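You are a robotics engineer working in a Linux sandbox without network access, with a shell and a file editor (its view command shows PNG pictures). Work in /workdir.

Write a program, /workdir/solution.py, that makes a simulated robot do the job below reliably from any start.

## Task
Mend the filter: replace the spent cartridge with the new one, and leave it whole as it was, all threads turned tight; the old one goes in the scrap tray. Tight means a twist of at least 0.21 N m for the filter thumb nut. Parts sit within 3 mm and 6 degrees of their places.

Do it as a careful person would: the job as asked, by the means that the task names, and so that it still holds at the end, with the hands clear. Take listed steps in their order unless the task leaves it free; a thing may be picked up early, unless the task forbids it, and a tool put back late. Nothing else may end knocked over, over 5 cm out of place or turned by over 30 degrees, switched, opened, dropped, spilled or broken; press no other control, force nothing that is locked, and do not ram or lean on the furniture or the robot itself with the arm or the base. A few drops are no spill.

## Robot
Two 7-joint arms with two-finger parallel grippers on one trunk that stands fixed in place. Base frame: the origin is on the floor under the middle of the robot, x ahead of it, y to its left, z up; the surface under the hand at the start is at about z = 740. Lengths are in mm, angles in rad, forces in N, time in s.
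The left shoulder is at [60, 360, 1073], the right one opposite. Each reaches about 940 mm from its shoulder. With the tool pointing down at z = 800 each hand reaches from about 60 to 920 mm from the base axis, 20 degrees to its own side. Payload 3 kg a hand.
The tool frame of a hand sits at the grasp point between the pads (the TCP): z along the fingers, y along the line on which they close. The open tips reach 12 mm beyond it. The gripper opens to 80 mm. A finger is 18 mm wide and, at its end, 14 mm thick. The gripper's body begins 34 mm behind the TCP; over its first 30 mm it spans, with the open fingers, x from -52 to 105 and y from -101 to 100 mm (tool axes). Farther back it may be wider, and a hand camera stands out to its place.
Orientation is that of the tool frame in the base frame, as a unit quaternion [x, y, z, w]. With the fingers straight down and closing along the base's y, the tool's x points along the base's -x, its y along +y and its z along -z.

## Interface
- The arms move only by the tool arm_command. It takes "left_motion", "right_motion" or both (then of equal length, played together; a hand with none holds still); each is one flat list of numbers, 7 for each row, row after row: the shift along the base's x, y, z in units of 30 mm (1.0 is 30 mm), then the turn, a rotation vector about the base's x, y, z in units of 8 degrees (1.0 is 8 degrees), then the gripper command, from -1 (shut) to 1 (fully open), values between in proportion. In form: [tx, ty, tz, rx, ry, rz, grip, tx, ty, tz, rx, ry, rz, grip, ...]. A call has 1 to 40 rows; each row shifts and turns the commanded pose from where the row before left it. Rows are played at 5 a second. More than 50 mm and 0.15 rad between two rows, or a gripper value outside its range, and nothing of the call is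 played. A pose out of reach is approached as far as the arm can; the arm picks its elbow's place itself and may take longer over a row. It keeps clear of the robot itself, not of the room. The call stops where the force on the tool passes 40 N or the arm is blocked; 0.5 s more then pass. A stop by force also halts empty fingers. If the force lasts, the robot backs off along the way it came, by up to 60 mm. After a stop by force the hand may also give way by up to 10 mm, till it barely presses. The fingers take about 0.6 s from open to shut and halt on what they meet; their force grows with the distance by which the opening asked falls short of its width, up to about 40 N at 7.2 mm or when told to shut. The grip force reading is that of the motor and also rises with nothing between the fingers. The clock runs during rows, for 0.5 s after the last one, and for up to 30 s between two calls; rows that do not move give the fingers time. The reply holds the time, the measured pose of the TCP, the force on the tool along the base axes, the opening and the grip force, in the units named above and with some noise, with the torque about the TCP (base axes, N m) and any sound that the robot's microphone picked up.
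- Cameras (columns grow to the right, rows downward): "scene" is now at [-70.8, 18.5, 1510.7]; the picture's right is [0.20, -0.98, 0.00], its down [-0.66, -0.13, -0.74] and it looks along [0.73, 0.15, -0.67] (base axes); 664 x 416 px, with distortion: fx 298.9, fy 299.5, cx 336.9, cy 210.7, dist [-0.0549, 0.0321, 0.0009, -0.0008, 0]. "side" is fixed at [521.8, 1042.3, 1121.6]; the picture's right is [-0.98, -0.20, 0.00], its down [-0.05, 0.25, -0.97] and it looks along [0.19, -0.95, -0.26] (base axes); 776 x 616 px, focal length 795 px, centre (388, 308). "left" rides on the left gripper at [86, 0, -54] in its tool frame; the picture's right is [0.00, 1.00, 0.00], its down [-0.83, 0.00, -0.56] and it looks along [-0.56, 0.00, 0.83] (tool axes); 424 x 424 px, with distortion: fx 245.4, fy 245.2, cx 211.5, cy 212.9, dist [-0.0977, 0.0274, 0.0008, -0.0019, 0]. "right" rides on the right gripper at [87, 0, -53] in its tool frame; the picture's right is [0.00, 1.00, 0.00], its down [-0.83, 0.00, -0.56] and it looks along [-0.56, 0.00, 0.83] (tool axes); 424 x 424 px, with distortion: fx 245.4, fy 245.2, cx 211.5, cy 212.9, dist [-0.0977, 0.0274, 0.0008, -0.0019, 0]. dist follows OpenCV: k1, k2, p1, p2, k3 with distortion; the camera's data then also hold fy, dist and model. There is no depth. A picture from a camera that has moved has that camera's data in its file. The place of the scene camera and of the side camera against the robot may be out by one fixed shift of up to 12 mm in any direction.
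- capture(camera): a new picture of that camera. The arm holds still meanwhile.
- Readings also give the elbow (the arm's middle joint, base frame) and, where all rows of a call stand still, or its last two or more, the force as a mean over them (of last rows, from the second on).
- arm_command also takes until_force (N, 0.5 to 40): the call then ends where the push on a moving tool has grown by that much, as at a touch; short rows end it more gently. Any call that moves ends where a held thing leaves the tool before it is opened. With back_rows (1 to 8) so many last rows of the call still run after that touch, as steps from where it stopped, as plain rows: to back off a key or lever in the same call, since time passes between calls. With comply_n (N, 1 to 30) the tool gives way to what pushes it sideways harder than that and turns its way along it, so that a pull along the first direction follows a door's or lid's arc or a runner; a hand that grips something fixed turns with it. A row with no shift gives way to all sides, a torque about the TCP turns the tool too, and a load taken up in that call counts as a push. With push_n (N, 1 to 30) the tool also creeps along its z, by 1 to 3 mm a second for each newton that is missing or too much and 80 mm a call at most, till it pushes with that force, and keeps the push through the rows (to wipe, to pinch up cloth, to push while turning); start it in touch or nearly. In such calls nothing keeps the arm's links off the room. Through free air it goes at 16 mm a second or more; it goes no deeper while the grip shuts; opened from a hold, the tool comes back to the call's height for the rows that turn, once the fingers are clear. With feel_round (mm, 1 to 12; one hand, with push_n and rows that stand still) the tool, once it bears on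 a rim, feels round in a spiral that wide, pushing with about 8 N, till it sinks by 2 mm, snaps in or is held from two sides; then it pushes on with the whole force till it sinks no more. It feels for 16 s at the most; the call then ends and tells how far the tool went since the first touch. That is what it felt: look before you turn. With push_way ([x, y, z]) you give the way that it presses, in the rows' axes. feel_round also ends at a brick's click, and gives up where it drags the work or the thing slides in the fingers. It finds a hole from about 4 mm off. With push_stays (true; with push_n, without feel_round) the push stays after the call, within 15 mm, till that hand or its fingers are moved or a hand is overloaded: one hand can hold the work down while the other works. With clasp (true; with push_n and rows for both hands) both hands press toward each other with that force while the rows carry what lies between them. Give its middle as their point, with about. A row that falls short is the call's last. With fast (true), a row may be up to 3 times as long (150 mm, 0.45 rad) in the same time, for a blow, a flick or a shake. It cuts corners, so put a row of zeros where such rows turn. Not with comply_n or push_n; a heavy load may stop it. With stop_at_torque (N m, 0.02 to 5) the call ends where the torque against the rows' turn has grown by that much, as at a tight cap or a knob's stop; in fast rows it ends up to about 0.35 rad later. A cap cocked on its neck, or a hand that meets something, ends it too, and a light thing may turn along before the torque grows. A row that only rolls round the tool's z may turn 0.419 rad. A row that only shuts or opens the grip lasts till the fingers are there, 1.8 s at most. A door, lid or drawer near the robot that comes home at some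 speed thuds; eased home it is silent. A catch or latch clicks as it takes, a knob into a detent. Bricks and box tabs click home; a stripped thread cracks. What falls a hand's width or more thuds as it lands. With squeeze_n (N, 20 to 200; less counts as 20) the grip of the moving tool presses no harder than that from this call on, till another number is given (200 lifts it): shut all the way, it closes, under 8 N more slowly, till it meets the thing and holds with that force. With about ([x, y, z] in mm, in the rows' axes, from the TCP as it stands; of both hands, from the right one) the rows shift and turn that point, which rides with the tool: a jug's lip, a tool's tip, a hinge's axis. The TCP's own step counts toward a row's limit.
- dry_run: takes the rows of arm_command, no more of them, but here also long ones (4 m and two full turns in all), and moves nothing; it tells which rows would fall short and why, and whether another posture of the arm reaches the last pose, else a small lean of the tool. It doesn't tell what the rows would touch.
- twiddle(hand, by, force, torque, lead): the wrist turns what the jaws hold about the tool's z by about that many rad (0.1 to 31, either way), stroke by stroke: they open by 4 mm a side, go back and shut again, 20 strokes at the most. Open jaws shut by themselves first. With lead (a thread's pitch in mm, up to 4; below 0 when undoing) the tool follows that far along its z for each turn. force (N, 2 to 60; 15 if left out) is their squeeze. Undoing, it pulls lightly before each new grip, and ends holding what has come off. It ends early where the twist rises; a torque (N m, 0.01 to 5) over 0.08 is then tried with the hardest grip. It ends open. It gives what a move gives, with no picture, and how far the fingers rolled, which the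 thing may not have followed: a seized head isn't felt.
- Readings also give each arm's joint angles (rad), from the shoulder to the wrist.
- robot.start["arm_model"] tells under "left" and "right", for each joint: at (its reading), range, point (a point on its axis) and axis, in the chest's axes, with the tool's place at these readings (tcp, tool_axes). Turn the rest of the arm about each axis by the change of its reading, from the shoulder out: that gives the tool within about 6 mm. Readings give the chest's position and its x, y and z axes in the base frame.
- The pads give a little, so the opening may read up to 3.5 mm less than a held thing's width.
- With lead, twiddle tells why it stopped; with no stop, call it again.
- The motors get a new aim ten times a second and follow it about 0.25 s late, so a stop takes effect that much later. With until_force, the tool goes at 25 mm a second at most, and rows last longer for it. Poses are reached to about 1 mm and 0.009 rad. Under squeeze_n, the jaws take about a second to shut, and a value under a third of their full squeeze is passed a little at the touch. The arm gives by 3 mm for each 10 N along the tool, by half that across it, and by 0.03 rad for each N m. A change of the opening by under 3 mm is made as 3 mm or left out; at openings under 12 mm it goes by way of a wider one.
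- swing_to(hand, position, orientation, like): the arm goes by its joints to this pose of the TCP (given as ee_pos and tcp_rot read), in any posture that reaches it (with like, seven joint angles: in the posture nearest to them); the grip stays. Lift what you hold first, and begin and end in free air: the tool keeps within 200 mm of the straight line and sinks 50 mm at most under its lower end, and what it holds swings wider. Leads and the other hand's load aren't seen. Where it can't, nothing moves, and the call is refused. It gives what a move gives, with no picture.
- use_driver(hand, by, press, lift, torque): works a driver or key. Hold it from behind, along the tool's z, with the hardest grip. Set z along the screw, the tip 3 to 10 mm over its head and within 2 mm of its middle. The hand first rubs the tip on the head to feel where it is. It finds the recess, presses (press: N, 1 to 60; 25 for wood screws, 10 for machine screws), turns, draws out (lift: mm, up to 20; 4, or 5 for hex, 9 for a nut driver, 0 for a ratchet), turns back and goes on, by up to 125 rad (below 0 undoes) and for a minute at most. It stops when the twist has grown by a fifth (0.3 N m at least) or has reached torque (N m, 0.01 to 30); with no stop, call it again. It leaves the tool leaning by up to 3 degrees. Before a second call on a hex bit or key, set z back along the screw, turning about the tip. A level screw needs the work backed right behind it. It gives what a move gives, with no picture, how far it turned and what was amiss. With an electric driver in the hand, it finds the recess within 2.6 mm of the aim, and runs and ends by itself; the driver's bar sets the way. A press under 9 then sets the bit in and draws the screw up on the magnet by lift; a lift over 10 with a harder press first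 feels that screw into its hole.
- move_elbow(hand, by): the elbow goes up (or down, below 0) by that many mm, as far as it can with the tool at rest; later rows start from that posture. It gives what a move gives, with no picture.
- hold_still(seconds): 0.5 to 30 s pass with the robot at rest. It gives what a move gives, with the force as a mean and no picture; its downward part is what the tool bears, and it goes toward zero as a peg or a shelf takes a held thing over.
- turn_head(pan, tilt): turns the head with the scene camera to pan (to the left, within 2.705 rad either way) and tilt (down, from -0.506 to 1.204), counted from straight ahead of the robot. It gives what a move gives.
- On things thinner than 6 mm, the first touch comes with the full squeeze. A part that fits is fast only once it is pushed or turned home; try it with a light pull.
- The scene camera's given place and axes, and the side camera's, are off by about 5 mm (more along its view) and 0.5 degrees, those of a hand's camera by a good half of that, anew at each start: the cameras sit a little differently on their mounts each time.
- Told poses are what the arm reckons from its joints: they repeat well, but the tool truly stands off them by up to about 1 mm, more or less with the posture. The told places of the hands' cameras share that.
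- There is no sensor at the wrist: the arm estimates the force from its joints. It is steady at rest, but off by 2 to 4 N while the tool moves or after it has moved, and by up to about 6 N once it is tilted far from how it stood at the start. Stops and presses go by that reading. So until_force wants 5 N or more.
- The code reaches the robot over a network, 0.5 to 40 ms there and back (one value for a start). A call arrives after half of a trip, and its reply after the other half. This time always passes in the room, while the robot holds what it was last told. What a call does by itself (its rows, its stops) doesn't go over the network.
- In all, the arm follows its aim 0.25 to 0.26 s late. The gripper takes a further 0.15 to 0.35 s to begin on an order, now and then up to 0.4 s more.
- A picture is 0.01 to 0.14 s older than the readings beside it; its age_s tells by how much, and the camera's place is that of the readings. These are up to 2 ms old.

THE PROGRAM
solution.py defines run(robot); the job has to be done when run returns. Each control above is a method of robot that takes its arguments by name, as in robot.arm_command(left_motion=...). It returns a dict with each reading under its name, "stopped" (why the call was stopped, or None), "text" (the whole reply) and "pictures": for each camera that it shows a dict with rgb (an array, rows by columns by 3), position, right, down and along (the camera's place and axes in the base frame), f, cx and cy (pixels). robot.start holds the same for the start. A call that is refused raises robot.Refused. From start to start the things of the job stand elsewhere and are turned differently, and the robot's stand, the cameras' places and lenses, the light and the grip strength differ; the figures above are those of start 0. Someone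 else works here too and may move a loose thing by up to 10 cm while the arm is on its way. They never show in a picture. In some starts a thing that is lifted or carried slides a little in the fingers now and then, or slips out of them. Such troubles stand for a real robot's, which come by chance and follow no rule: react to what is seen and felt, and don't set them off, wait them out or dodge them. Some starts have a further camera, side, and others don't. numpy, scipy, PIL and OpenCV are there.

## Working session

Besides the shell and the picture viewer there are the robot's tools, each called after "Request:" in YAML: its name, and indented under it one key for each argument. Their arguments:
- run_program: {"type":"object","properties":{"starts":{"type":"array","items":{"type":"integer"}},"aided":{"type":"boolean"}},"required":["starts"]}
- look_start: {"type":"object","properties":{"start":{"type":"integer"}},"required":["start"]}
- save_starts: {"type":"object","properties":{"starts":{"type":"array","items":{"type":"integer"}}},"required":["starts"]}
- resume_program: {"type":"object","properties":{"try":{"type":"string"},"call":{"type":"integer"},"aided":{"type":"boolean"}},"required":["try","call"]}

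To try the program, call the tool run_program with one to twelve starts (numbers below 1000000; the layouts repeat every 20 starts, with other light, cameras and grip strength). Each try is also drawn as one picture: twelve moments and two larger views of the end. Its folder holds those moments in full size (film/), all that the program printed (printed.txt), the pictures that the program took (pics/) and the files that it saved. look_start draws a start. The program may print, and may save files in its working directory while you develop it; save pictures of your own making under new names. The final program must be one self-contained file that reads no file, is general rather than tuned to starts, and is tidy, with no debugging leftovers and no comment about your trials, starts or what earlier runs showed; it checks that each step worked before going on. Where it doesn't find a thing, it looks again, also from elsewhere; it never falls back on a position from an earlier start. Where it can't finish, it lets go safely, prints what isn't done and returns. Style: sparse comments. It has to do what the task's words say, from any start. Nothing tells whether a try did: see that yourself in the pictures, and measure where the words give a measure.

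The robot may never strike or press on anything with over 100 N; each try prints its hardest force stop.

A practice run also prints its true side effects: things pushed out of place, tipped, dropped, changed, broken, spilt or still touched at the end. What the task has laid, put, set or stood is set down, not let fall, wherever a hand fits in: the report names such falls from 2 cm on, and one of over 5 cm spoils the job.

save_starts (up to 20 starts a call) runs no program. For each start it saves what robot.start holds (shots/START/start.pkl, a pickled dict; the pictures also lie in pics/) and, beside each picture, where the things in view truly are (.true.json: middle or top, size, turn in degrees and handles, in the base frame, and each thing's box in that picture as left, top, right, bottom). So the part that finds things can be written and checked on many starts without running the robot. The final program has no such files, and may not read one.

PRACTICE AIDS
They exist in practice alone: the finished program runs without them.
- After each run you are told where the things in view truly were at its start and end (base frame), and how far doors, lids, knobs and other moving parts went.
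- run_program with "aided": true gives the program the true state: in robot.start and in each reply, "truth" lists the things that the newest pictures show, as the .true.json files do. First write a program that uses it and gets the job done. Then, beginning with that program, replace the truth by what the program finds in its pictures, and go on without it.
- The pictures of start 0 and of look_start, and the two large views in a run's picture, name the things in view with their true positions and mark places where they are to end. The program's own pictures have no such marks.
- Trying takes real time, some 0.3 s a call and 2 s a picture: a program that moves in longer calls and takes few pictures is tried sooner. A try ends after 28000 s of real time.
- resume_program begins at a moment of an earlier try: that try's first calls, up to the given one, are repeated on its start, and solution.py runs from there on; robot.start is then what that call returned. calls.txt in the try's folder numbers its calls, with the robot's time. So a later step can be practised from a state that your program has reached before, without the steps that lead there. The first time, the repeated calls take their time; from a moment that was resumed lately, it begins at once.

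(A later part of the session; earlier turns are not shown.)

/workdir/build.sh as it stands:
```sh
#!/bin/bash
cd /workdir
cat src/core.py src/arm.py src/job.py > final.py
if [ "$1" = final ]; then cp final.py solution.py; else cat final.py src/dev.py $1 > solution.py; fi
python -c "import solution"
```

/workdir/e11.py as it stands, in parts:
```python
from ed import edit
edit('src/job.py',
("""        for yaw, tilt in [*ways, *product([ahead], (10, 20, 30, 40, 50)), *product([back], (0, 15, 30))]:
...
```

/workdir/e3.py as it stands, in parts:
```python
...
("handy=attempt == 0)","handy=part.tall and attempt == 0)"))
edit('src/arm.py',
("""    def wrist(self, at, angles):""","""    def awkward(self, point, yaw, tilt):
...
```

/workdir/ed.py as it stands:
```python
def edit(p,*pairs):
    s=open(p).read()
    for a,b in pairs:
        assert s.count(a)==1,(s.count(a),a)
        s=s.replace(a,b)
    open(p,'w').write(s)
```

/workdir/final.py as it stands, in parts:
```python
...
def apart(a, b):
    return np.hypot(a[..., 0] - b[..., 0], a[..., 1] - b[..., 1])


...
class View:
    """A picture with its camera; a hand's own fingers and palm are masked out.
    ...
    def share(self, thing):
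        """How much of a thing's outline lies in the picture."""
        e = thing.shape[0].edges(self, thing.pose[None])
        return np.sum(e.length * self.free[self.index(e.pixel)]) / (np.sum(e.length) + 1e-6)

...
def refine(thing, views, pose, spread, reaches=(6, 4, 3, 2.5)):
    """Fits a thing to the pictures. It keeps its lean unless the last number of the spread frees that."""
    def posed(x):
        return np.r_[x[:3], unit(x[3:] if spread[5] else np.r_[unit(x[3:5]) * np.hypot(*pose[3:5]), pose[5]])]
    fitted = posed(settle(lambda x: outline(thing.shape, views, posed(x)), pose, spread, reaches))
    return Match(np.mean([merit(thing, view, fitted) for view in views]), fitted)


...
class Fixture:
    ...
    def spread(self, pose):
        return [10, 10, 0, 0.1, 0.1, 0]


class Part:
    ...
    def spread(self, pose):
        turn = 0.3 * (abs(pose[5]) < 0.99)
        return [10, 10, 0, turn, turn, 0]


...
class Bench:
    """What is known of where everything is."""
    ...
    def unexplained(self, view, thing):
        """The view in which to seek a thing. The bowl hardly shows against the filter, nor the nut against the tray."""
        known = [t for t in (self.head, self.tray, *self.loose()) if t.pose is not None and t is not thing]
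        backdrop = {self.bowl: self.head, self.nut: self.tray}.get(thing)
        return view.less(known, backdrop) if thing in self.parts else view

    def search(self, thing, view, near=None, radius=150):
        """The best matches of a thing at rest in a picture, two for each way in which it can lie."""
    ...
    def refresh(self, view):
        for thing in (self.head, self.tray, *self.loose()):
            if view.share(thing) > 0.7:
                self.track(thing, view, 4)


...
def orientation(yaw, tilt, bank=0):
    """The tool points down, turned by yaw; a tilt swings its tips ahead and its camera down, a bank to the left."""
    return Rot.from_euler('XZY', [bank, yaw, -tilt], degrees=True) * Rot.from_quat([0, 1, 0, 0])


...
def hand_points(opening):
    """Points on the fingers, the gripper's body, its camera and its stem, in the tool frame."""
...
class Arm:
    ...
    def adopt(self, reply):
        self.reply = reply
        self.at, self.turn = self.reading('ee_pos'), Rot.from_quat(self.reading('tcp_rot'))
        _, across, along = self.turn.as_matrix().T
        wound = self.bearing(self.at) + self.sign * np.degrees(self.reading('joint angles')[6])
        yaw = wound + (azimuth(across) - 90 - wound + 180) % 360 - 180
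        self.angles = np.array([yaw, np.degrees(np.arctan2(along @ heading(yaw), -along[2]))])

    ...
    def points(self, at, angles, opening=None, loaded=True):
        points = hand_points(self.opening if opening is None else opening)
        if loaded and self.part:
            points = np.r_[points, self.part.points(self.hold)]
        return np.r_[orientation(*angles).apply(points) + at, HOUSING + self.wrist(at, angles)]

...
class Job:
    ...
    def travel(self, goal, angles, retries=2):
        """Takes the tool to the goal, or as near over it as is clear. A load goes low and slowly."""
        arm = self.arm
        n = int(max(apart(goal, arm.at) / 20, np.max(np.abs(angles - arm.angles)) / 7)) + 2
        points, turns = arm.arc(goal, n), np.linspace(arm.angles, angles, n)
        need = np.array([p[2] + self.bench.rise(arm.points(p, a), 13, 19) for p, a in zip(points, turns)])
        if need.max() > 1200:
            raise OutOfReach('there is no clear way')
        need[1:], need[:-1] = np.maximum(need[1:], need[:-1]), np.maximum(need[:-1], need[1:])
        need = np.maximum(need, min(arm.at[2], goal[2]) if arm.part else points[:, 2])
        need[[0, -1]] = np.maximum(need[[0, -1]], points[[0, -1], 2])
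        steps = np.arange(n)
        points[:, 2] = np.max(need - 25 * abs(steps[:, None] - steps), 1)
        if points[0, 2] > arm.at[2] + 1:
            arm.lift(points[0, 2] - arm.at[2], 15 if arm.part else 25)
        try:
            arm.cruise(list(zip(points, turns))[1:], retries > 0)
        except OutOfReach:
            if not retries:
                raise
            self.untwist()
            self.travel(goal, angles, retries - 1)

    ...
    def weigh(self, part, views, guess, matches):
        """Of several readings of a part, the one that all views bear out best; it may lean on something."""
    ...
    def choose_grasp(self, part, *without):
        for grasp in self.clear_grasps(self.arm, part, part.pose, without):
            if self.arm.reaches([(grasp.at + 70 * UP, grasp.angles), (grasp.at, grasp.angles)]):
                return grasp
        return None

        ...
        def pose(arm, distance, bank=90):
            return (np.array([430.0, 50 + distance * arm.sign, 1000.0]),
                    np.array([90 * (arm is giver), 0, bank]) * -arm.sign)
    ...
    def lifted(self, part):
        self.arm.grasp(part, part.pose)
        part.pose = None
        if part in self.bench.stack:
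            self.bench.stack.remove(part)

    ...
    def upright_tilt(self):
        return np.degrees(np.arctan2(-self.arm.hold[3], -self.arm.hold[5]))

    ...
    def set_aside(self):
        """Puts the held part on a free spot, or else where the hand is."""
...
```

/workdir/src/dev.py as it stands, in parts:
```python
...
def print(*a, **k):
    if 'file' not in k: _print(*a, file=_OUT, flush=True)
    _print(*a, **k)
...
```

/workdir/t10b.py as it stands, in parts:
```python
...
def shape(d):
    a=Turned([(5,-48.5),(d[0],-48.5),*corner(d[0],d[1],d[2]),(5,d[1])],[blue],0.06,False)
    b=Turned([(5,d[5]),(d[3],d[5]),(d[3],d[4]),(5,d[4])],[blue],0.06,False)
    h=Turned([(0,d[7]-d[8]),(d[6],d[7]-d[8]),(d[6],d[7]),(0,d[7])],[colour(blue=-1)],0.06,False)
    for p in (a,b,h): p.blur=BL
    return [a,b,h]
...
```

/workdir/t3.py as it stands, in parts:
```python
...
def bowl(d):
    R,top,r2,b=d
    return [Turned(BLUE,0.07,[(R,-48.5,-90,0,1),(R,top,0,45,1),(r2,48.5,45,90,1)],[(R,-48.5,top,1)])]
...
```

Request:
resume_program:
  try: "068_start205"
  call: 179
  aided: true

```text
start 205: the program ran to its end; ended at 478 s after 4 calls; force stops 1, the hardest at 40 N; side effects: wf cartridge is still touched; picture: runs/069_start205/film.png
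truly, at the start (base frame, mm): filter head middle [727.0, 63.0, 828.0], turned -74.0 degrees; new cartridge middle [632.0, -71.0, 786.0], turned -85.0 degrees; pressure plate middle [727.0, 63.0, 874.0], turned -74.0 degrees; filter bowl middle [727.0, 63.0, 840.0], turned -74.0 degrees; filter thumb nut middle [727.0, 63.0, 896.0], turned -74.0 degrees; spent cartridge middle [727.0, 63.0, 828.0], turned -74.0 degrees; scrap top [675.0, 262.0, 753.0], turned -86.0 degrees; scrap tray middle [675.0, 262.0, 764.0], turned -86.0 degrees; filter parts board middle [730.0, 65.0, 744.0], turned -86.0 degrees
truly, at the end (base frame, mm): filter head middle [727.0, 64.0, 828.0], turned -74.0 degrees; new cartridge middle [509.0, -187.0, 838.0], turned 125.0 degrees; pressure plate middle [518.0, 137.0, 748.0], turned -74.0 degrees; filter bowl middle [436.0, -73.0, 769.0], turned -148.0 degrees; filter thumb nut middle [525.0, 47.0, 748.0], turned -15.0 degrees; spent cartridge middle [660.0, 256.0, 790.0], turned -60.0 degrees; scrap top [674.0, 262.0, 753.0], turned -86.0 degrees; filter parts board middle [730.0, 65.0, 744.0], turned -86.0 degrees
scrap', 'top': [674.0, 262.0, 753.0], 'size': [114.0, 114.0], 'yaw': -86.0}
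side {'name': 'filter parts board', 'centre': [730.0, 65.0, 744.0], 'size': [600.0, 250.0, 9.0], 'yaw': -86.0, 'tilt': 0, 'foot_top_z': [740.0, 749.0]}
left {'name': 'filter head', 'centre': [727.0, 64.0, 828.0], 'size': [150.0, 130.0, 157.0], 'yaw': -74.0, 'tilt': 0, 'foot_top_z': [749.0, 906.0]}
left {'name': 'new cartridge', 'centre': [509.0, -187.0, 837.0], 'size': [42.0, 42.0, 75.0], 'yaw': 125.0, 'tilt': 93, 'foot_top_z': [810.0, 864.0]}
left {'name': 'pressure plate', 'centre': [518.0, 137.0, 748.0], 'size': [44.0, 44.0, 16.0], 'yaw': -74.0, 'tilt': 0, 'foot_top_z': [740.0, 756.0]}
left {'name': 'filter bowl', 'centre': [437.0, -73.0, 769.0], 'size': [58.0, 58.0, 97.0], 'yaw': -148.0, 'tilt': 90, 'foot_top_z': [731.0, 807.0]}
left {'name': 'filter thumb nut', 'centre': [525.0, 47.0, 748.0], 'size': [29.0, 29.0, 16.0], 'yaw': -15.0, 'tilt': 0, 'foot_top_z': [740.0, 756.0]}
left {'name': 'spent cartridge', 'centre': [660.0, 256.0, 790.0], 'size': [42.0, 42.0, 75.0], 'yaw': -60.0, 'tilt': 0, 'foot_top_z': [753.0, 828.0]}
left {'name': 'scrap', 'top': [674.0, 262.0, 753.0], 'size': [114.0, 114.0], 'yaw': -86.0}
left {'name': 'filter parts board', 'centre': [730.0, 65.0, 744.0], 'size': [600.0, 250.0, 9.0], 'yaw': -86.0, 'tilt': 0, 'foot_top_z': [740.0, 749.0]}
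right {'name': 'filter head', 'centre': [727.0, 64.0, 828.0], 'size': [150.0, 130.0, 157.0], 'yaw': -74.0, 'tilt': 0, 'foot_top_z': [749.0, 906.0]}
right {'name': 'new cartridge', 'centre': [509.0, -187.0, 837.0], 'size': [42.0, 42.0, 75.0], 'yaw': 125.0, 'tilt': 93, 'foot_top_z': [810.0, 865.0]}
right {'name': 'pressure plate', 'centre': [518.0, 137.0, 748.0], 'size': [44.0, 44.0, 16.0], 'yaw': -74.0, 'tilt': 0, 'foot_top_z': [740.0, 756.0]}
right {'name': 'filter bowl', 'centre': [436.0, -73.0, 769.0], 'size': [58.0, 58.0, 97.0], 'yaw': -148.0, 'tilt': 90, 'foot_top_z': [732.0, 806.0]}
right {'name': 'filter thumb nut', 'centre': [525.0, 47.0, 748.0], 'size': [29.0, 29.0, 16.0], 'yaw': -15.0, 'tilt': 0, 'foot_top_z': [740.0, 756.0]}
right {'name': 'spent cartridge', 'centre': [660.0, 256.0, 790.0], 'size': [42.0, 42.0, 75.0], 'yaw': -60.0, 'tilt': 0, 'foot_top_z': [753.0, 828.0]}
right {'name': 'scrap', 'top': [674.0, 262.0, 753.0], 'size': [114.0, 114.0], 'yaw': -86.0}
right {'name': 'filter parts board', 'centre': [730.0, 65.0, 744.0], 'size': [600.0, 250.0, 9.0], 'yaw': -86.0, 'tilt': 0, 'foot_top_z': [740.0, 749.0]}
```

```bash
cd /workdir && cp final_v5.py solution.py; ls -d runs/069*; ls runs/069*/pics | tail -20
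```

```text
runs/069_start205
202_scene.json
202_scene.png
203_side.json
203_side.png
204_left.json
204_left.png
205_right.json
205_right.png
```

```bash
cd /workdir && head -c 1500 runs/069_start205/printed.txt; python - <<'EOF'
import cv2, numpy as np
d='runs/069_start205/pics/'
a=cv2.imread(d+'202_scene.png'); b=cv2.imread(d+'203_side.png'); c=cv2.imread(d+'204_left.png'); e=cv2.imread(d+'205_right.png')
H=700
f=lambda im:cv2.resize(im,(int(im.shape[1]*H/im.shape[0]),H))
r1=np.hstack([f(a),f(c)]); r2=np.hstack([f(b),f(e)])
W=max(r1.shape[1],r2.shape[1]); p=lambda r:np.pad(r,((0,0),(0,W-r.shape[1]),(0,0)))
cv2.imwrite('s205b.png',np.vstack([p(r1),p(r2)]))
EOF
```

```text
clock: 478.1
left_ee_pos: [527.7, -173.0, 842.9]
left_tcp_rot: [0.948, 0.307, -0.081, 0.022]
left_ft_force: [1.4, 0.3, -1.8]
left_torque: [0.06, 0.2, -0.04]
left_gripper_width: 40.0
left_gripper_force: 37.1
left_joint angles: [0.442, 0.853, 0.478, 1.491, -0.241, 0.909, -1.585]
left_elbow: [303.2, 203.0, 1225.0]
right_ee_pos: [330.0, -339.6, 1150.2]
right_tcp_rot: [0.004, 1.0, 0.0, 0.0]
right_ft_force: [0.2, 0.3, -1.8]
right_torque: [0.08, 0.0, -0.33]
right_gripper_width: 80.0
right_gripper_force: 0.0
right_joint angles: [0.159, -0.951, -0.059, 2.646, -0.049, 1.445, 0.14]
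right_elbow: [-146.1, -398.0, 1324.0]
left joints allow a turn about the tool's z of: [2.269, -4.014]
chest position: [0.5, -0.0, 1073.1]
chest axes: [[1.0, 0.0, -0.0003], [0.0, 1.0, 0.0], [0.0003, 0.0, 1.0]]
head pan, tilt: [0.134, 0.731]
stops so far: 1, the hardest at 40 N
stopped in row 4 (left hand): the force on the tool passed its limit at 40 N (the readings are from after the stop); the commanded pose is now the measured one
scene {'name': 'filter head', 'centre': [727.0, 64.0, 828.0], 'size': [150.0, 130.0, 157.0], 'yaw': -74.0, 'tilt': 0, 'foot_top_z': [749.0, 906.0]}
scene {'name': 'new cartridge', 'centre': [509.0, -187.0, 837.0], 'size': [42.0, 42.0, 75.0], 'yaw': 125.0, 'tilt': 93, 'foot_top_z': [809.0, 864.0]}
scene {'name': 'pressure plate', 'centre': [518.0, 137.0, 748.0], 'size': [44.0, 44.0, 16.0], 'yaw': -74.0, 'tilt': 0, 'foot_top_z': [740.0, 756.0]}
scene {'name': 'filter bowl', 'centre'
```

View /workdir/s205b.png

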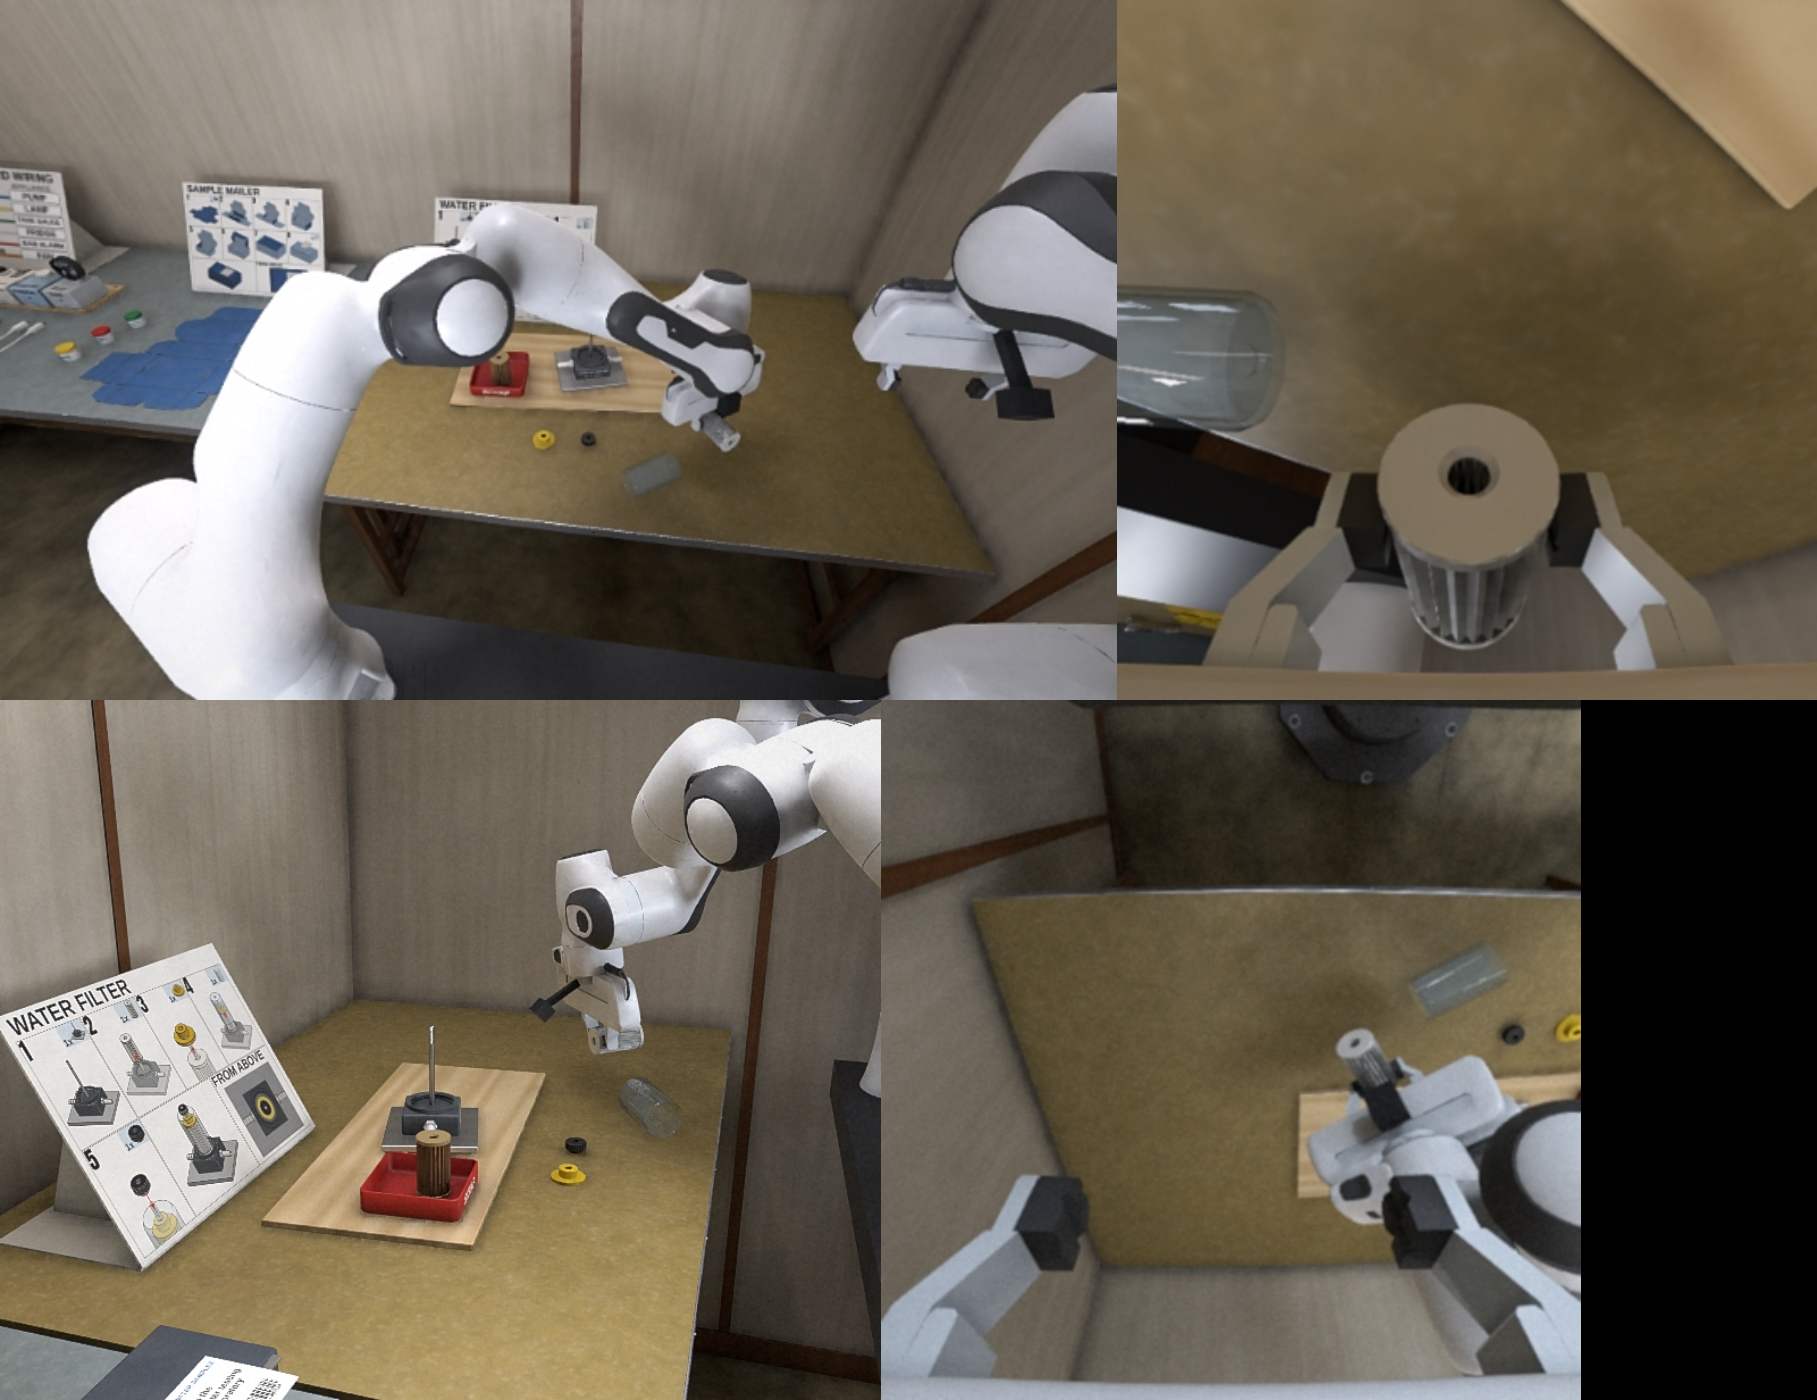

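```bash
cd /workdir && ./build.sh && echo ok
```

```text
ok
```

Request:
run_program:
  starts: [205]
  aided: true

```text
start 205: the program ran to its end; ended at 831 s after 297 calls; force stops 0; side effects: none; picture: runs/070_start205/film.png
truly, at the start (base frame, mm): filter head middle [727.0, 63.0, 828.0], turned -74.0 degrees; new cartridge middle [632.0, -71.0, 786.0], turned -85.0 degrees; pressure plate middle [727.0, 63.0, 874.0], turned -74.0 degrees; filter bowl middle [727.0, 63.0, 840.0], turned -74.0 degrees; filter thumb nut middle [727.0, 63.0, 896.0], turned -74.0 degrees; spent cartridge middle [727.0, 63.0, 828.0], turned -74.0 degrees; scrap top [675.0, 262.0, 753.0], turned -86.0 degrees; scrap tray middle [675.0, 262.0, 764.0], turned -86.0 degrees; filter parts board middle [730.0, 65.0, 744.0], turned -86.0 degrees
truly, at the end (base frame, mm): filter head middle [727.0, 63.0, 828.0], turned -75.0 degrees; new cartridge middle [728.0, 63.0, 828.0], turned -90.0 degrees; pressure plate middle [728.0, 63.0, 874.0], turned -75.0 degrees; filter bowl middle [727.0, 63.0, 840.0], turned -76.0 degrees; filter thumb nut middle [727.0, 63.0, 896.0], turned -70.0 degrees; spent cartridge middle [664.0, 257.0, 790.0], turned -59.0 degrees; scrap top [675.0, 262.0, 753.0], turned -86.0 degrees
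The filter has its new cartridge and is tight; the spent one is in the scrap tray.
cpu 35 pics 75
```

```bash
cd /workdir && cp final_v5.py solution.py; cat runs/070_start205/dev.txt | cut -c1-230 | sed -n 1,200p
```

```text
[    12] ELBOW right [-144. -399. 1325.] [-144. -399. 1325.]
[    34] calibrate left [-1.  -1.6 -4.1] [0.11, -0.08, 0.08] filter head [727.1  63.1 749. ] lean 90 az 106 err [  0.1   0.1 -79. ] true tilt 0
[    42] height_on_rod   0.76 rise 0
[    42] height_on_rod   0.75 rise 0
[    42] examine_rod #11 True thumb nut [726.7  62.8 896. ] lean 0 az 0 err [-0.3 -0.2  0. ] true tilt 0 head [726.7  62.8]
[   176]   stop: twiddle it has come off its thread and is still held [727.2, 63.5, 913.8] [0.9, 0.1, -1.3] []
[   238] placing   [523.4  47.6 754.5] [0.  0.4]
[   252] lower   above 15.0 z 753.5 F [ 0.5 -0.7 -0.7]
[   264] height_on_rod   0.17 rise 0
[   275] lower   above 8.2 z 900.2 F [1.1 0.1 0.8]
[   278] examine_rod #14 True bowl [726.9  63.1 839.5] lean 0 az 0 err [-1.1  0.1 -0.5] true tilt 0 head [726.9  63.1]
[   278] choose_grasp   left [726.9  63.1 876. ] [0. 0.] open 80
[   284] placing   [ 473.8 -106.3  824.7] [ 0.  -0.1]
[   301] lower   above 16.0 z 824.7 F [0.4 0.5 1.2]
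[   314] height_on_rod   0.61 rise 0
[   314] height_on_rod   0.59 rise 0
[   314] examine_rod #18 True pressure plate [726.6  63.1 874. ] lean 0 az 0 err [-0.4  0.1  0. ] true tilt 0 head [726.6  63.1]
[   314] choose_grasp   left [726.6  63.1 886. ] [0. 0.] open 50
[   320] placing   [517.  137.3 760. ] [0.  0.1]
[   334] lower   above 16.1 z 760.1 F [ 0.2 -0.1  0.5]
[   345] height_on_rod   0.73 rise 0
[   345] height_on_rod   0.74 rise 0
[   345] examine_rod #22 True spent cartridge [726.8  63.2 828.5] lean 0 az 0 err [-0.2  0.2  0.5] true tilt 0 head [726.8  63.2]
[   345] choose_grasp   left [726.8  63.2 856.4] [-15.  45.] open 68
[   352] placing   [677.  256.4 821.2] [ 0. 35.]
[   369] lower   above 16.1 z 821.3 F [-3.  -1.5  2.2]
[   384] weigh   0.77 lean 0
[   384] examine #27 True spent cartridge [663.7 256.4 790.5] lean 0 az 0 err [-0.3 -0.6  0.5] true tilt 0
[   393] weigh   0.80 lean 0
[   393] examine #30 True new cartridge [631.4 -70.5 786.5] lean 0 az 0 err [-0.6  0.5  0.5] true tilt 0
[   396] choose_grasp   left [631.4 -70.5 810. ] [-15.  45.] open 68
[   412] check_hold   [16.9  0.  16.3] 44.9 true [15.5 -0.1 18.7]
[   416] check_hold   [16.9  0.  16.3] 44.9 true [15.7  0.1 18.2]
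[   441] lower   above 12.0 z 852.0 F [-2.1 -1.6  1. ]
[   447] ELBOW left [ 313.  331. 1278.] [ 293.  293. 1292.]
[   456] height_on_rod   0.58 rise 0
[   456] height_on_rod   0.58 rise 0
[   456] examine_rod #39 True new cartridge [726.8  63.1 828.5] lean 0 az 0 err [-2.2  0.1  0.5] true tilt 0 head [726.8  63.1]
[   465] weigh   0.84 lean 0
[   465] examine #42 True pressure plate [517.9 137.2 748. ] lean 0 az 0 err [-1.1  0.2  0. ] true tilt 0
[   465] choose_grasp   left [517.9 137.2 760. ] [0. 0.] open 50
[   482] check_hold   [ 0.   0.  11.5] 0.1 true [-1.1  0.3 11.3]
[   491] lower   above 11.5 z 885.0 F [-0.1  0.1  0.6]
[   502] height_on_rod   0.61 rise 0
[   502] height_on_rod   0.60 rise 0
[   502] examine_rod #49 True pressure plate [726.9  63.4 874. ] lean 0 az 0 err [-1.1  0.4  0. ] true tilt 0 head [726.9  63.4]
[   512] weigh   0.75 lean 0
[   512] examine #52 True bowl [ 476.5 -107.5  788.5] lean 0 az 0 err [ 0.5 -0.5 -0.5] true tilt 0
[   512] choose_grasp   left [ 476.5 -107.5  825. ] [0. 0.] open 80
[   529] check_hold   [ 0.2 -0.  36.4] 0.1 true [ 0.5 -0.1 36.5]
[   544] lower   above 11.8 z 875.8 F [0.2 0.8 2.1]
[   556] height_on_rod   0.15 rise 0
[   568] lower   above 8.2 z 900.2 F [-0.7  0.3  0.5]
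[   571] examine_rod #59 True bowl [727.   62.9 839.5] lean 0 az 0 err [ 0.  -0.1 -0.5] true tilt 0 head [727.   62.9]
[   580] weigh   0.72 lean 0
[   580] examine #62 True thumb nut [523.4  47.5 748. ] lean 0 az 0 err [-0.6 -0.5  0. ] true tilt 0
[   580] choose_grasp   left [523.4  47.5 754.5] [0. 0.] open 54
[   599] check_hold   [-0.1  0.   5.8] -0.1 true [-0.8 -0.1  4.8]
[   606] lower   above 10.6 z 908.4 F [0.8 2.  0.9]
[   617] height_on_rod   0.76 rise 8
[   617] height_on_rod   0.76 rise 8
[   617] examine_rod #69 True thumb nut [727.1  63.2 904. ] lean 0 az 0 err [-0.9  0.2  0. ] true tilt 0 head [727.1  63.2]
[   752]   stop: twiddle the twist at the wrist rose to the torque asked for [727.3, 63.2, 906.6] [0.8, -0.2, 0.5] []
[   798] height_on_rod   0.77 rise 0
[   798] height_on_rod   0.76 rise 0
[   798] examine_rod #72 True thumb nut [726.9  63.1 896. ] lean 0 az 0 err [-0.1  0.1  0. ] true tilt 0 head [726.9  63.1]
[   815] pull_tight True [0.15, -0.01, 0.08, -0.01, 0.15, 0.13, 0.19, 0.2, 0.57, 0.5, 0.44, 0.64, 0.7, 0.77]
[   826] weigh   0.79 lean 0
[   826] examine #75 True spent cartridge [663.9 256.5 790.5] lean 0 az 0 err [-0.1 -0.5  0.5] true tilt 0
The filter has its new cartridge and is tight; the spent one is in the scrap tray.
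cpu 35 pics 75
```

```bash
cd /workdir && cat runs/068_start205/pics/182_left.json; cat > t90.py <<'EOF'
import json, pickle, cv2, numpy as np
from final import *
np.set_printoptions(precision=1, suppress=True, linewidth=200)
L = pickle.load(open('runs/070_start205/log.pkl','rb'))
e = L[28]
b = Bench(); b.stack = []
for t in (b.board,b.head,b.tray,*b.parts): t.pose = e['poses'][t.name]; print(t.name, t.pose)
def load(n):
    j = json.load(open(f'runs/068_start205/pics/{n}.json')); j['rgb'] = cv2.imread(f'runs/068_start205/pics/{n}.png')[..., ::-1]
    return View(j, e['mount'], 80)
for n in ('135_left','139_left','161_left','182_left'):
    v = load(n)
    if n >= '161': b.new.pose = None
    print(n, v.share(b.bowl), refine(b.bowl,[b.unexplained(v,b.bowl)],b.bowl.pose,b.bowl.spread(b.bowl.pose)))
    b.refresh(v); print('  ->', b.bowl.pose)
EOF
python t90.py
```

```text
{"position": [437.6, 55.5, 1161.8], "right": [-0.0018, 1.0, -0.0017], "down": [0.8241, 0.0024, 0.5665], "along": [0.5665, -0.0004, -0.8241], "f": 245.4, "cx": 211.5, "cy": 212.9, "fy": 245.2, "dist": [-0.0977, 0.0274, 0.0008, -0.0019, 0], "model": "radial", "age_s": 0.037}board [732.9  62.3 740.   -0.1   1.    0. ]
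filter head [726.8  63.2 749.   -0.3   1.    0. ]
scrap tray [672.1 256.4 749.    1.    0.1   0. ]
thumb nut [523.8  47.9 747.    0.    0.    1. ]
bowl [ 474.4 -106.9  788.5   -0.     0.     1. ]
pressure plate [517.6 137.3 748.1  -0.    0.    1. ]
spent cartridge [663.7 256.4 790.5   0.    0.    1. ]
new cartridge None
135_left 0.0 Match(score=np.float64(0.0), pose=array([ 474.4, -106.9,  788.5,   -0. ,    0. ,    1. ]))
  -> [ 474.4 -106.9  788.5   -0.     0.     1. ]
139_left 0.999999994833232 Match(score=np.float64(0.8549667741590844), pose=array([ 474.5, -107.5,  788.5,   -0. ,    0. ,    1. ]))
  -> [ 474.4 -106.9  788.5   -0.     0.     1. ]
161_left 0.9999999948368303 Match(score=np.float64(0.8612293420830731), pose=array([ 474.7, -107.3,  788.5,   -0. ,    0. ,    1. ]))
  -> [ 474.4 -106.9  788.5   -0.     0.     1. ]
182_left 0.999999994880941 Match(score=np.float64(0.8558485953438122), pose=array([ 474.8, -107.2,  788.5,   -0. ,    0. ,    1. ]))
  -> [ 474.4 -106.9  788.5   -0.     0.     1. ]
```

```bash
cd /workdir && cat runs/068_start205/pics/194_left.json; echo; cat >> t90.py <<'EOF'

class Fake:
    class Refused(Exception): pass
    def __init__(s, at, q):
        s.at, s.q = np.array(at, float), Rot.from_quat(q); s.trace = []; s.start = s.reply()
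    def reply(s):
        return dict(stopped=None, text='', left_ee_pos=s.at.copy(), left_tcp_rot=s.q.as_quat(), left_elbow=[60,360,1400], left_gripper_width=40, **{'left_joint angles': [0]*7, 'right_joint angles': [0]*7},
                    right_ee_pos=[330,-340,1150], right_tcp_rot=[0,1,0,0])
    def dry_run(s, **k): return dict(text='every row is in reach')
    def arm_command(s, left_motion, **k):
        rows = np.reshape(left_motion, (-1,7)); print('call', len(rows), k)
        for r in rows:
            s.at += 30*r[:3]; s.q = Rot.from_rotvec(8*r[3:6], degrees=True)*s.q; s.trace.append((s.at.copy(), s.q))
        if 'until_force' in k: raise SystemExit
        return s.reply()
vs = [load('184_left'), load('186_left')]
ms = b.search(b.new, vs[0]); 
fake = Fake([500,100,900],[0,1,0,0]); job = Job(fake); job.bench = b
m = job.weigh(b.new, vs, ms[0].pose, [x for x in ms if apart(x.pose, ms[0].pose)<30]); print(m); b.new.pose = m.pose
g = job.choose_grasp(b.new); print(g)
arm = job.arm; fake.at, fake.q = g.at.copy(), orientation(*g.angles); arm.adopt(fake.reply()); arm.angles = g.angles; arm.opening = 0
b.new.pose[3:] = g.axis; job.lifted(b.new); print(arm.hold, job.upright_tilt())
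pl = job.placing
def placing(*a, **k):
    r = pl(*a, **k); print('placing', r); return r
job.placing = placing
try: job.set_aside()
except SystemExit: pass
for at, q in fake.trace[:60]:
    pts = q.apply(hand_points(40)) + at; d = np.hypot(*(pts[:, :2]-b.bowl.pose[:2]).T)-29
    print(at, q.as_quat().round(2).tolist(), np.min(np.hypot(np.maximum(d,0), np.maximum(pts[:,2]-837,0))).round(1))
EOF
python t90.py | tail -70
```

```text
{"position": [388.2, 134.4, 806.0], "right": [0.2481, 0.9687, 0.0019], "down": [0.6945, -0.1793, 0.6968], "along": [0.6754, -0.1715, -0.7173], "f": 245.4, "cx": 211.5, "cy": 212.9, "fy": 245.2, "dist": [-0.0977, 0.0274, 0.0008, -0.0019, 0], "model": "radial", "age_s": 0.036}
182_left 0.999999994880941 Match(score=np.float64(0.8558485953438122), pose=array([ 474.8, -107.2,  788.5,   -0. ,    0. ,    1. ]))
  -> [ 474.4 -106.9  788.5   -0.     0.     1. ]
Match(score=np.float64(0.7913172806263199), pose=array([501.7, 104.8, 761. ,  -1. ,   0.2,   0. ]))
Grasp(cost=np.float64(384.138820206719), at=array([477.7, 110.9, 768.3]), angles=array([-14.1,  10. ]), width=42, opening=np.float64(68.0), axis=array([-1. ,  0.2,  0. ]))
[-23.1  -0.   11.5   1.    0.   -0.2] -80.0
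placing (array([ 509.4, -255.9,  768.3]), array([-180.,   10.]))
call 2 {}
call 40 {}
call 13 {}
call 40 {'until_force': 7}
[477.7 110.9 782.7] [0.12, 0.99, -0.01, 0.09] 82.2
[477.7 110.9 797.2] [0.12, 0.99, -0.01, 0.09] 83.6
[480.5 104.3 799.4] [0.15, 0.98, -0.01, 0.09] 76.4
[483.3  97.8 801.7] [0.18, 0.98, -0.02, 0.09] 69.8
[485.9  91.2 801.7] [0.21, 0.97, -0.02, 0.09] 63.0
[488.5  84.5 801.7] [0.24, 0.97, -0.02, 0.08] 56.8
[490.9  77.8 801.7] [0.27, 0.96, -0.02, 0.08] 51.1
[493.4  71.  801.7] [0.3, 0.95, -0.03, 0.08] 46.1
[495.6  64.1 801.1] [0.33, 0.94, -0.03, 0.08] 41.4
[497.9  57.2 800.6] [0.36, 0.93, -0.03, 0.08] 37.4
[500.   50.2 800.6] [0.38, 0.92, -0.03, 0.08] 34.3
[502.1  43.2 800.6] [0.41, 0.91, -0.04, 0.08] 32.0
[504.1  36.1 802.7] [0.44, 0.89, -0.04, 0.08] 31.6
[506.   29.  804.8] [0.46, 0.88, -0.04, 0.08] 32.1
[507.2  24.2 813.1] [0.48, 0.87, -0.04, 0.08] 38.2
[508.3  19.4 821.4] [0.5, 0.86, -0.04, 0.08] 44.8
[509.5  14.6 829.8] [0.52, 0.85, -0.05, 0.07] 51.9
[510.5   9.7 838.1] [0.53, 0.84, -0.05, 0.07] 59.0
[511.6   4.8 846.4] [0.55, 0.83, -0.05, 0.07] 59.9
[512.6  -0.1 854.8] [0.57, 0.82, -0.05, 0.07] 56.7
[513.6  -5.  863.1] [0.58, 0.81, -0.05, 0.07] 54.8
[514.5 -10.  871.4] [0.6, 0.8, -0.05, 0.07] 54.4
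[515.4 -14.9 879.8] [0.62, 0.78, -0.05, 0.07] 55.5
[516.6 -22.5 882. ] [0.64, 0.76, -0.06, 0.07] 52.6
[517.8 -30.  884.3] [0.66, 0.74, -0.06, 0.07] 50.2
[518.8 -37.6 884.3] [0.68, 0.72, -0.06, 0.06] 46.7
[519.8 -45.2 884.3] [0.71, 0.7, -0.06, 0.06] 43.6
[520.7 -52.9 884.3] [0.73, 0.68, -0.06, 0.06] 41.0
[521.5 -60.6 884.3] [0.75, 0.66, -0.07, 0.06] 39.0
[522.1 -68.4 884.3] [0.77, 0.64, -0.07, 0.06] 37.7
[522.7 -76.2 884.3] [0.78, 0.61, -0.07, 0.05] 37.0
[523.2 -84.1 882. ] [0.8, 0.59, -0.07, 0.05] 33.7
[523.6 -91.9 879.8] [0.82, 0.57, -0.07, 0.05] 31.0
[523.8 -99.9 875.3] [0.84, 0.54, -0.07, 0.05] 25.6
[ 524.  -107.8  870.9] [0.85, 0.51, -0.07, 0.05] 20.6
[ 524.1 -115.8  870.9] [0.87, 0.49, -0.08, 0.04] 20.5
[ 524.1 -123.8  870.9] [0.88, 0.46, -0.08, 0.04] 20.5
[ 524.  -129.2  862.6] [0.89, 0.44, -0.08, 0.04] 12.2
[ 523.9 -134.6  854.3] [0.9, 0.43, -0.08, 0.04] 3.9
[ 523.7 -140.   845.9] [0.91, 0.41, -0.08, 0.04] 0.0
[ 523.5 -145.4  840. ] [0.92, 0.39, -0.08, 0.03] 0.0
[ 523.2 -150.8  834.1] [0.92, 0.37, -0.08, 0.03] 2.6
[ 523.  -156.3  828.3] [0.93, 0.35, -0.08, 0.03] 5.4
[ 522.4 -164.5  825.5] [0.94, 0.32, -0.08, 0.03] 8.0
[ 521.8 -172.6  822.8] [0.95, 0.3, -0.08, 0.03] 10.3
[ 521.  -180.9  822.8] [0.96, 0.27, -0.08, 0.02] 16.3
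[ 520.2 -189.1  822.8] [0.97, 0.24, -0.08, 0.02] 19.2
[ 519.1 -197.4  822.8] [0.97, 0.21, -0.09, 0.02] 19.2
[ 518.1 -205.7  822.8] [0.98, 0.18, -0.09, 0.02] 19.2
[ 516.9 -214.   822.8] [0.98, 0.15, -0.09, 0.01] 19.2
[ 515.7 -222.4  822.8] [0.99, 0.12, -0.09, 0.01] 19.2
[ 514.2 -230.8  820.6] [0.99, 0.09, -0.09, 0.01] 18.5
[ 512.8 -239.1  818.4] [0.99, 0.06, -0.09, 0.01] 21.7
[ 511.1 -247.5  818.4] [1.0, 0.03, -0.09, 0.0] 27.1
[ 509.4 -255.9  818.4] [1.0, -0.0, -0.09, -0.0] 33.3
[ 509.4 -255.9  816.9] [1.0, -0.0, -0.09, -0.0] 32.3
[ 509.4 -255.9  815.4] [1.0, -0.0, -0.09, -0.0] 31.3
[ 509.4 -255.9  814. ] [1.0, -0.0, -0.09, -0.0] 30.4
[ 509.4 -255.9  812.5] [1.0, -0.0, -0.09, -0.0] 29.5
[ 509.4 -255.9  811. ] [1.0, -0.0, -0.09, -0.0] 28.6
```

```bash
cd /workdir && cp -r src src_v5 && python - <<'EOF'
from ed import edit
edit('src/arm.py', ("""        points = hand_points(self.opening if opening is None else opening)
""", """        points = hand_points(opening or (self.gripped if self.part else self.opening))
"""))
edit('src/job.py', ("""        need[1:], need[:-1] = np.maximum(need[1:], need[:-1]), np.maximum(need[:-1], need[1:])
""", """        need = np.max([need, np.r_[need[1:], 0], np.r_[0, need[:-1]]], 0)
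"""))
EOF
grep -n "\.points(" src/*.py | cut -c1-170; cat src/core.py src/arm.py src/job.py > final.py; python t90.py | tail -66 | awk '{print $NF}' | tr '\n' ' '
```

```text
src/arm.py:133:            points = np.r_[points, self.part.points(self.hold)]
src/core.py:536:        points, columns = part.points(pose), self.obstacles([part])
src/job.py:38:        need = np.array([p[2] + self.bench.rise(arm.points(p, a), 13, 19) for p, a in zip(points, turns)])
src/job.py:60:            arm.lift(max(self.bench.rise(arm.points(arm.at, arm.angles), 150, 70), 0), 25)
src/job.py:89:            rise = max(self.bench.rise(arm.points(at, (yaw, tilt)), 13, 19), 0)
src/job.py:384:                swept = np.concatenate([arm.points(grasp.at, grasp.angles, w, False) for w in (opening, grasp.width)])
src/job.py:511:                if (square and bench.rise(arm.points(over.at, over.angles, over.opening), 4, 1, [part]) < 0.5
src/job.py:531:                swept = np.concatenate([arm.points(at, angles, 4) for at in points])
src/job.py:582:                points = arm.points(at, angles, part.width + 20)
src/job.py:601:        arm.lift(max(self.bench.rise(arm.points(arm.at, arm.angles), 20, 15), 15), 10)
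src/job.py:682:            if (bench.rise(arm.points(low, angles, part.width + 20, False), 2, 0) < 3
-80.0 10.])) {} {} {} 7} 82.2 83.6 76.4 69.8 63.0 56.8 51.1 46.1 41.6 37.9 34.6 32.0 31.6 32.1 38.2 44.8 51.9 59.0 59.9 56.7 54.8 54.4 55.5 52.6 50.2 46.7 43.6 41.0 39.0 37.7 37.0 35.9 35.3 32.1 29.4 25.0 20.5 20.5 20.5 20.1 20.7 23.1 26.9 25.4 26.9 31.1 33.0 26.5 19.2 19.2 19.2 20.5 24.9 28.7 33.3 32.3 31.3 30.4 29.5 28.6 
```

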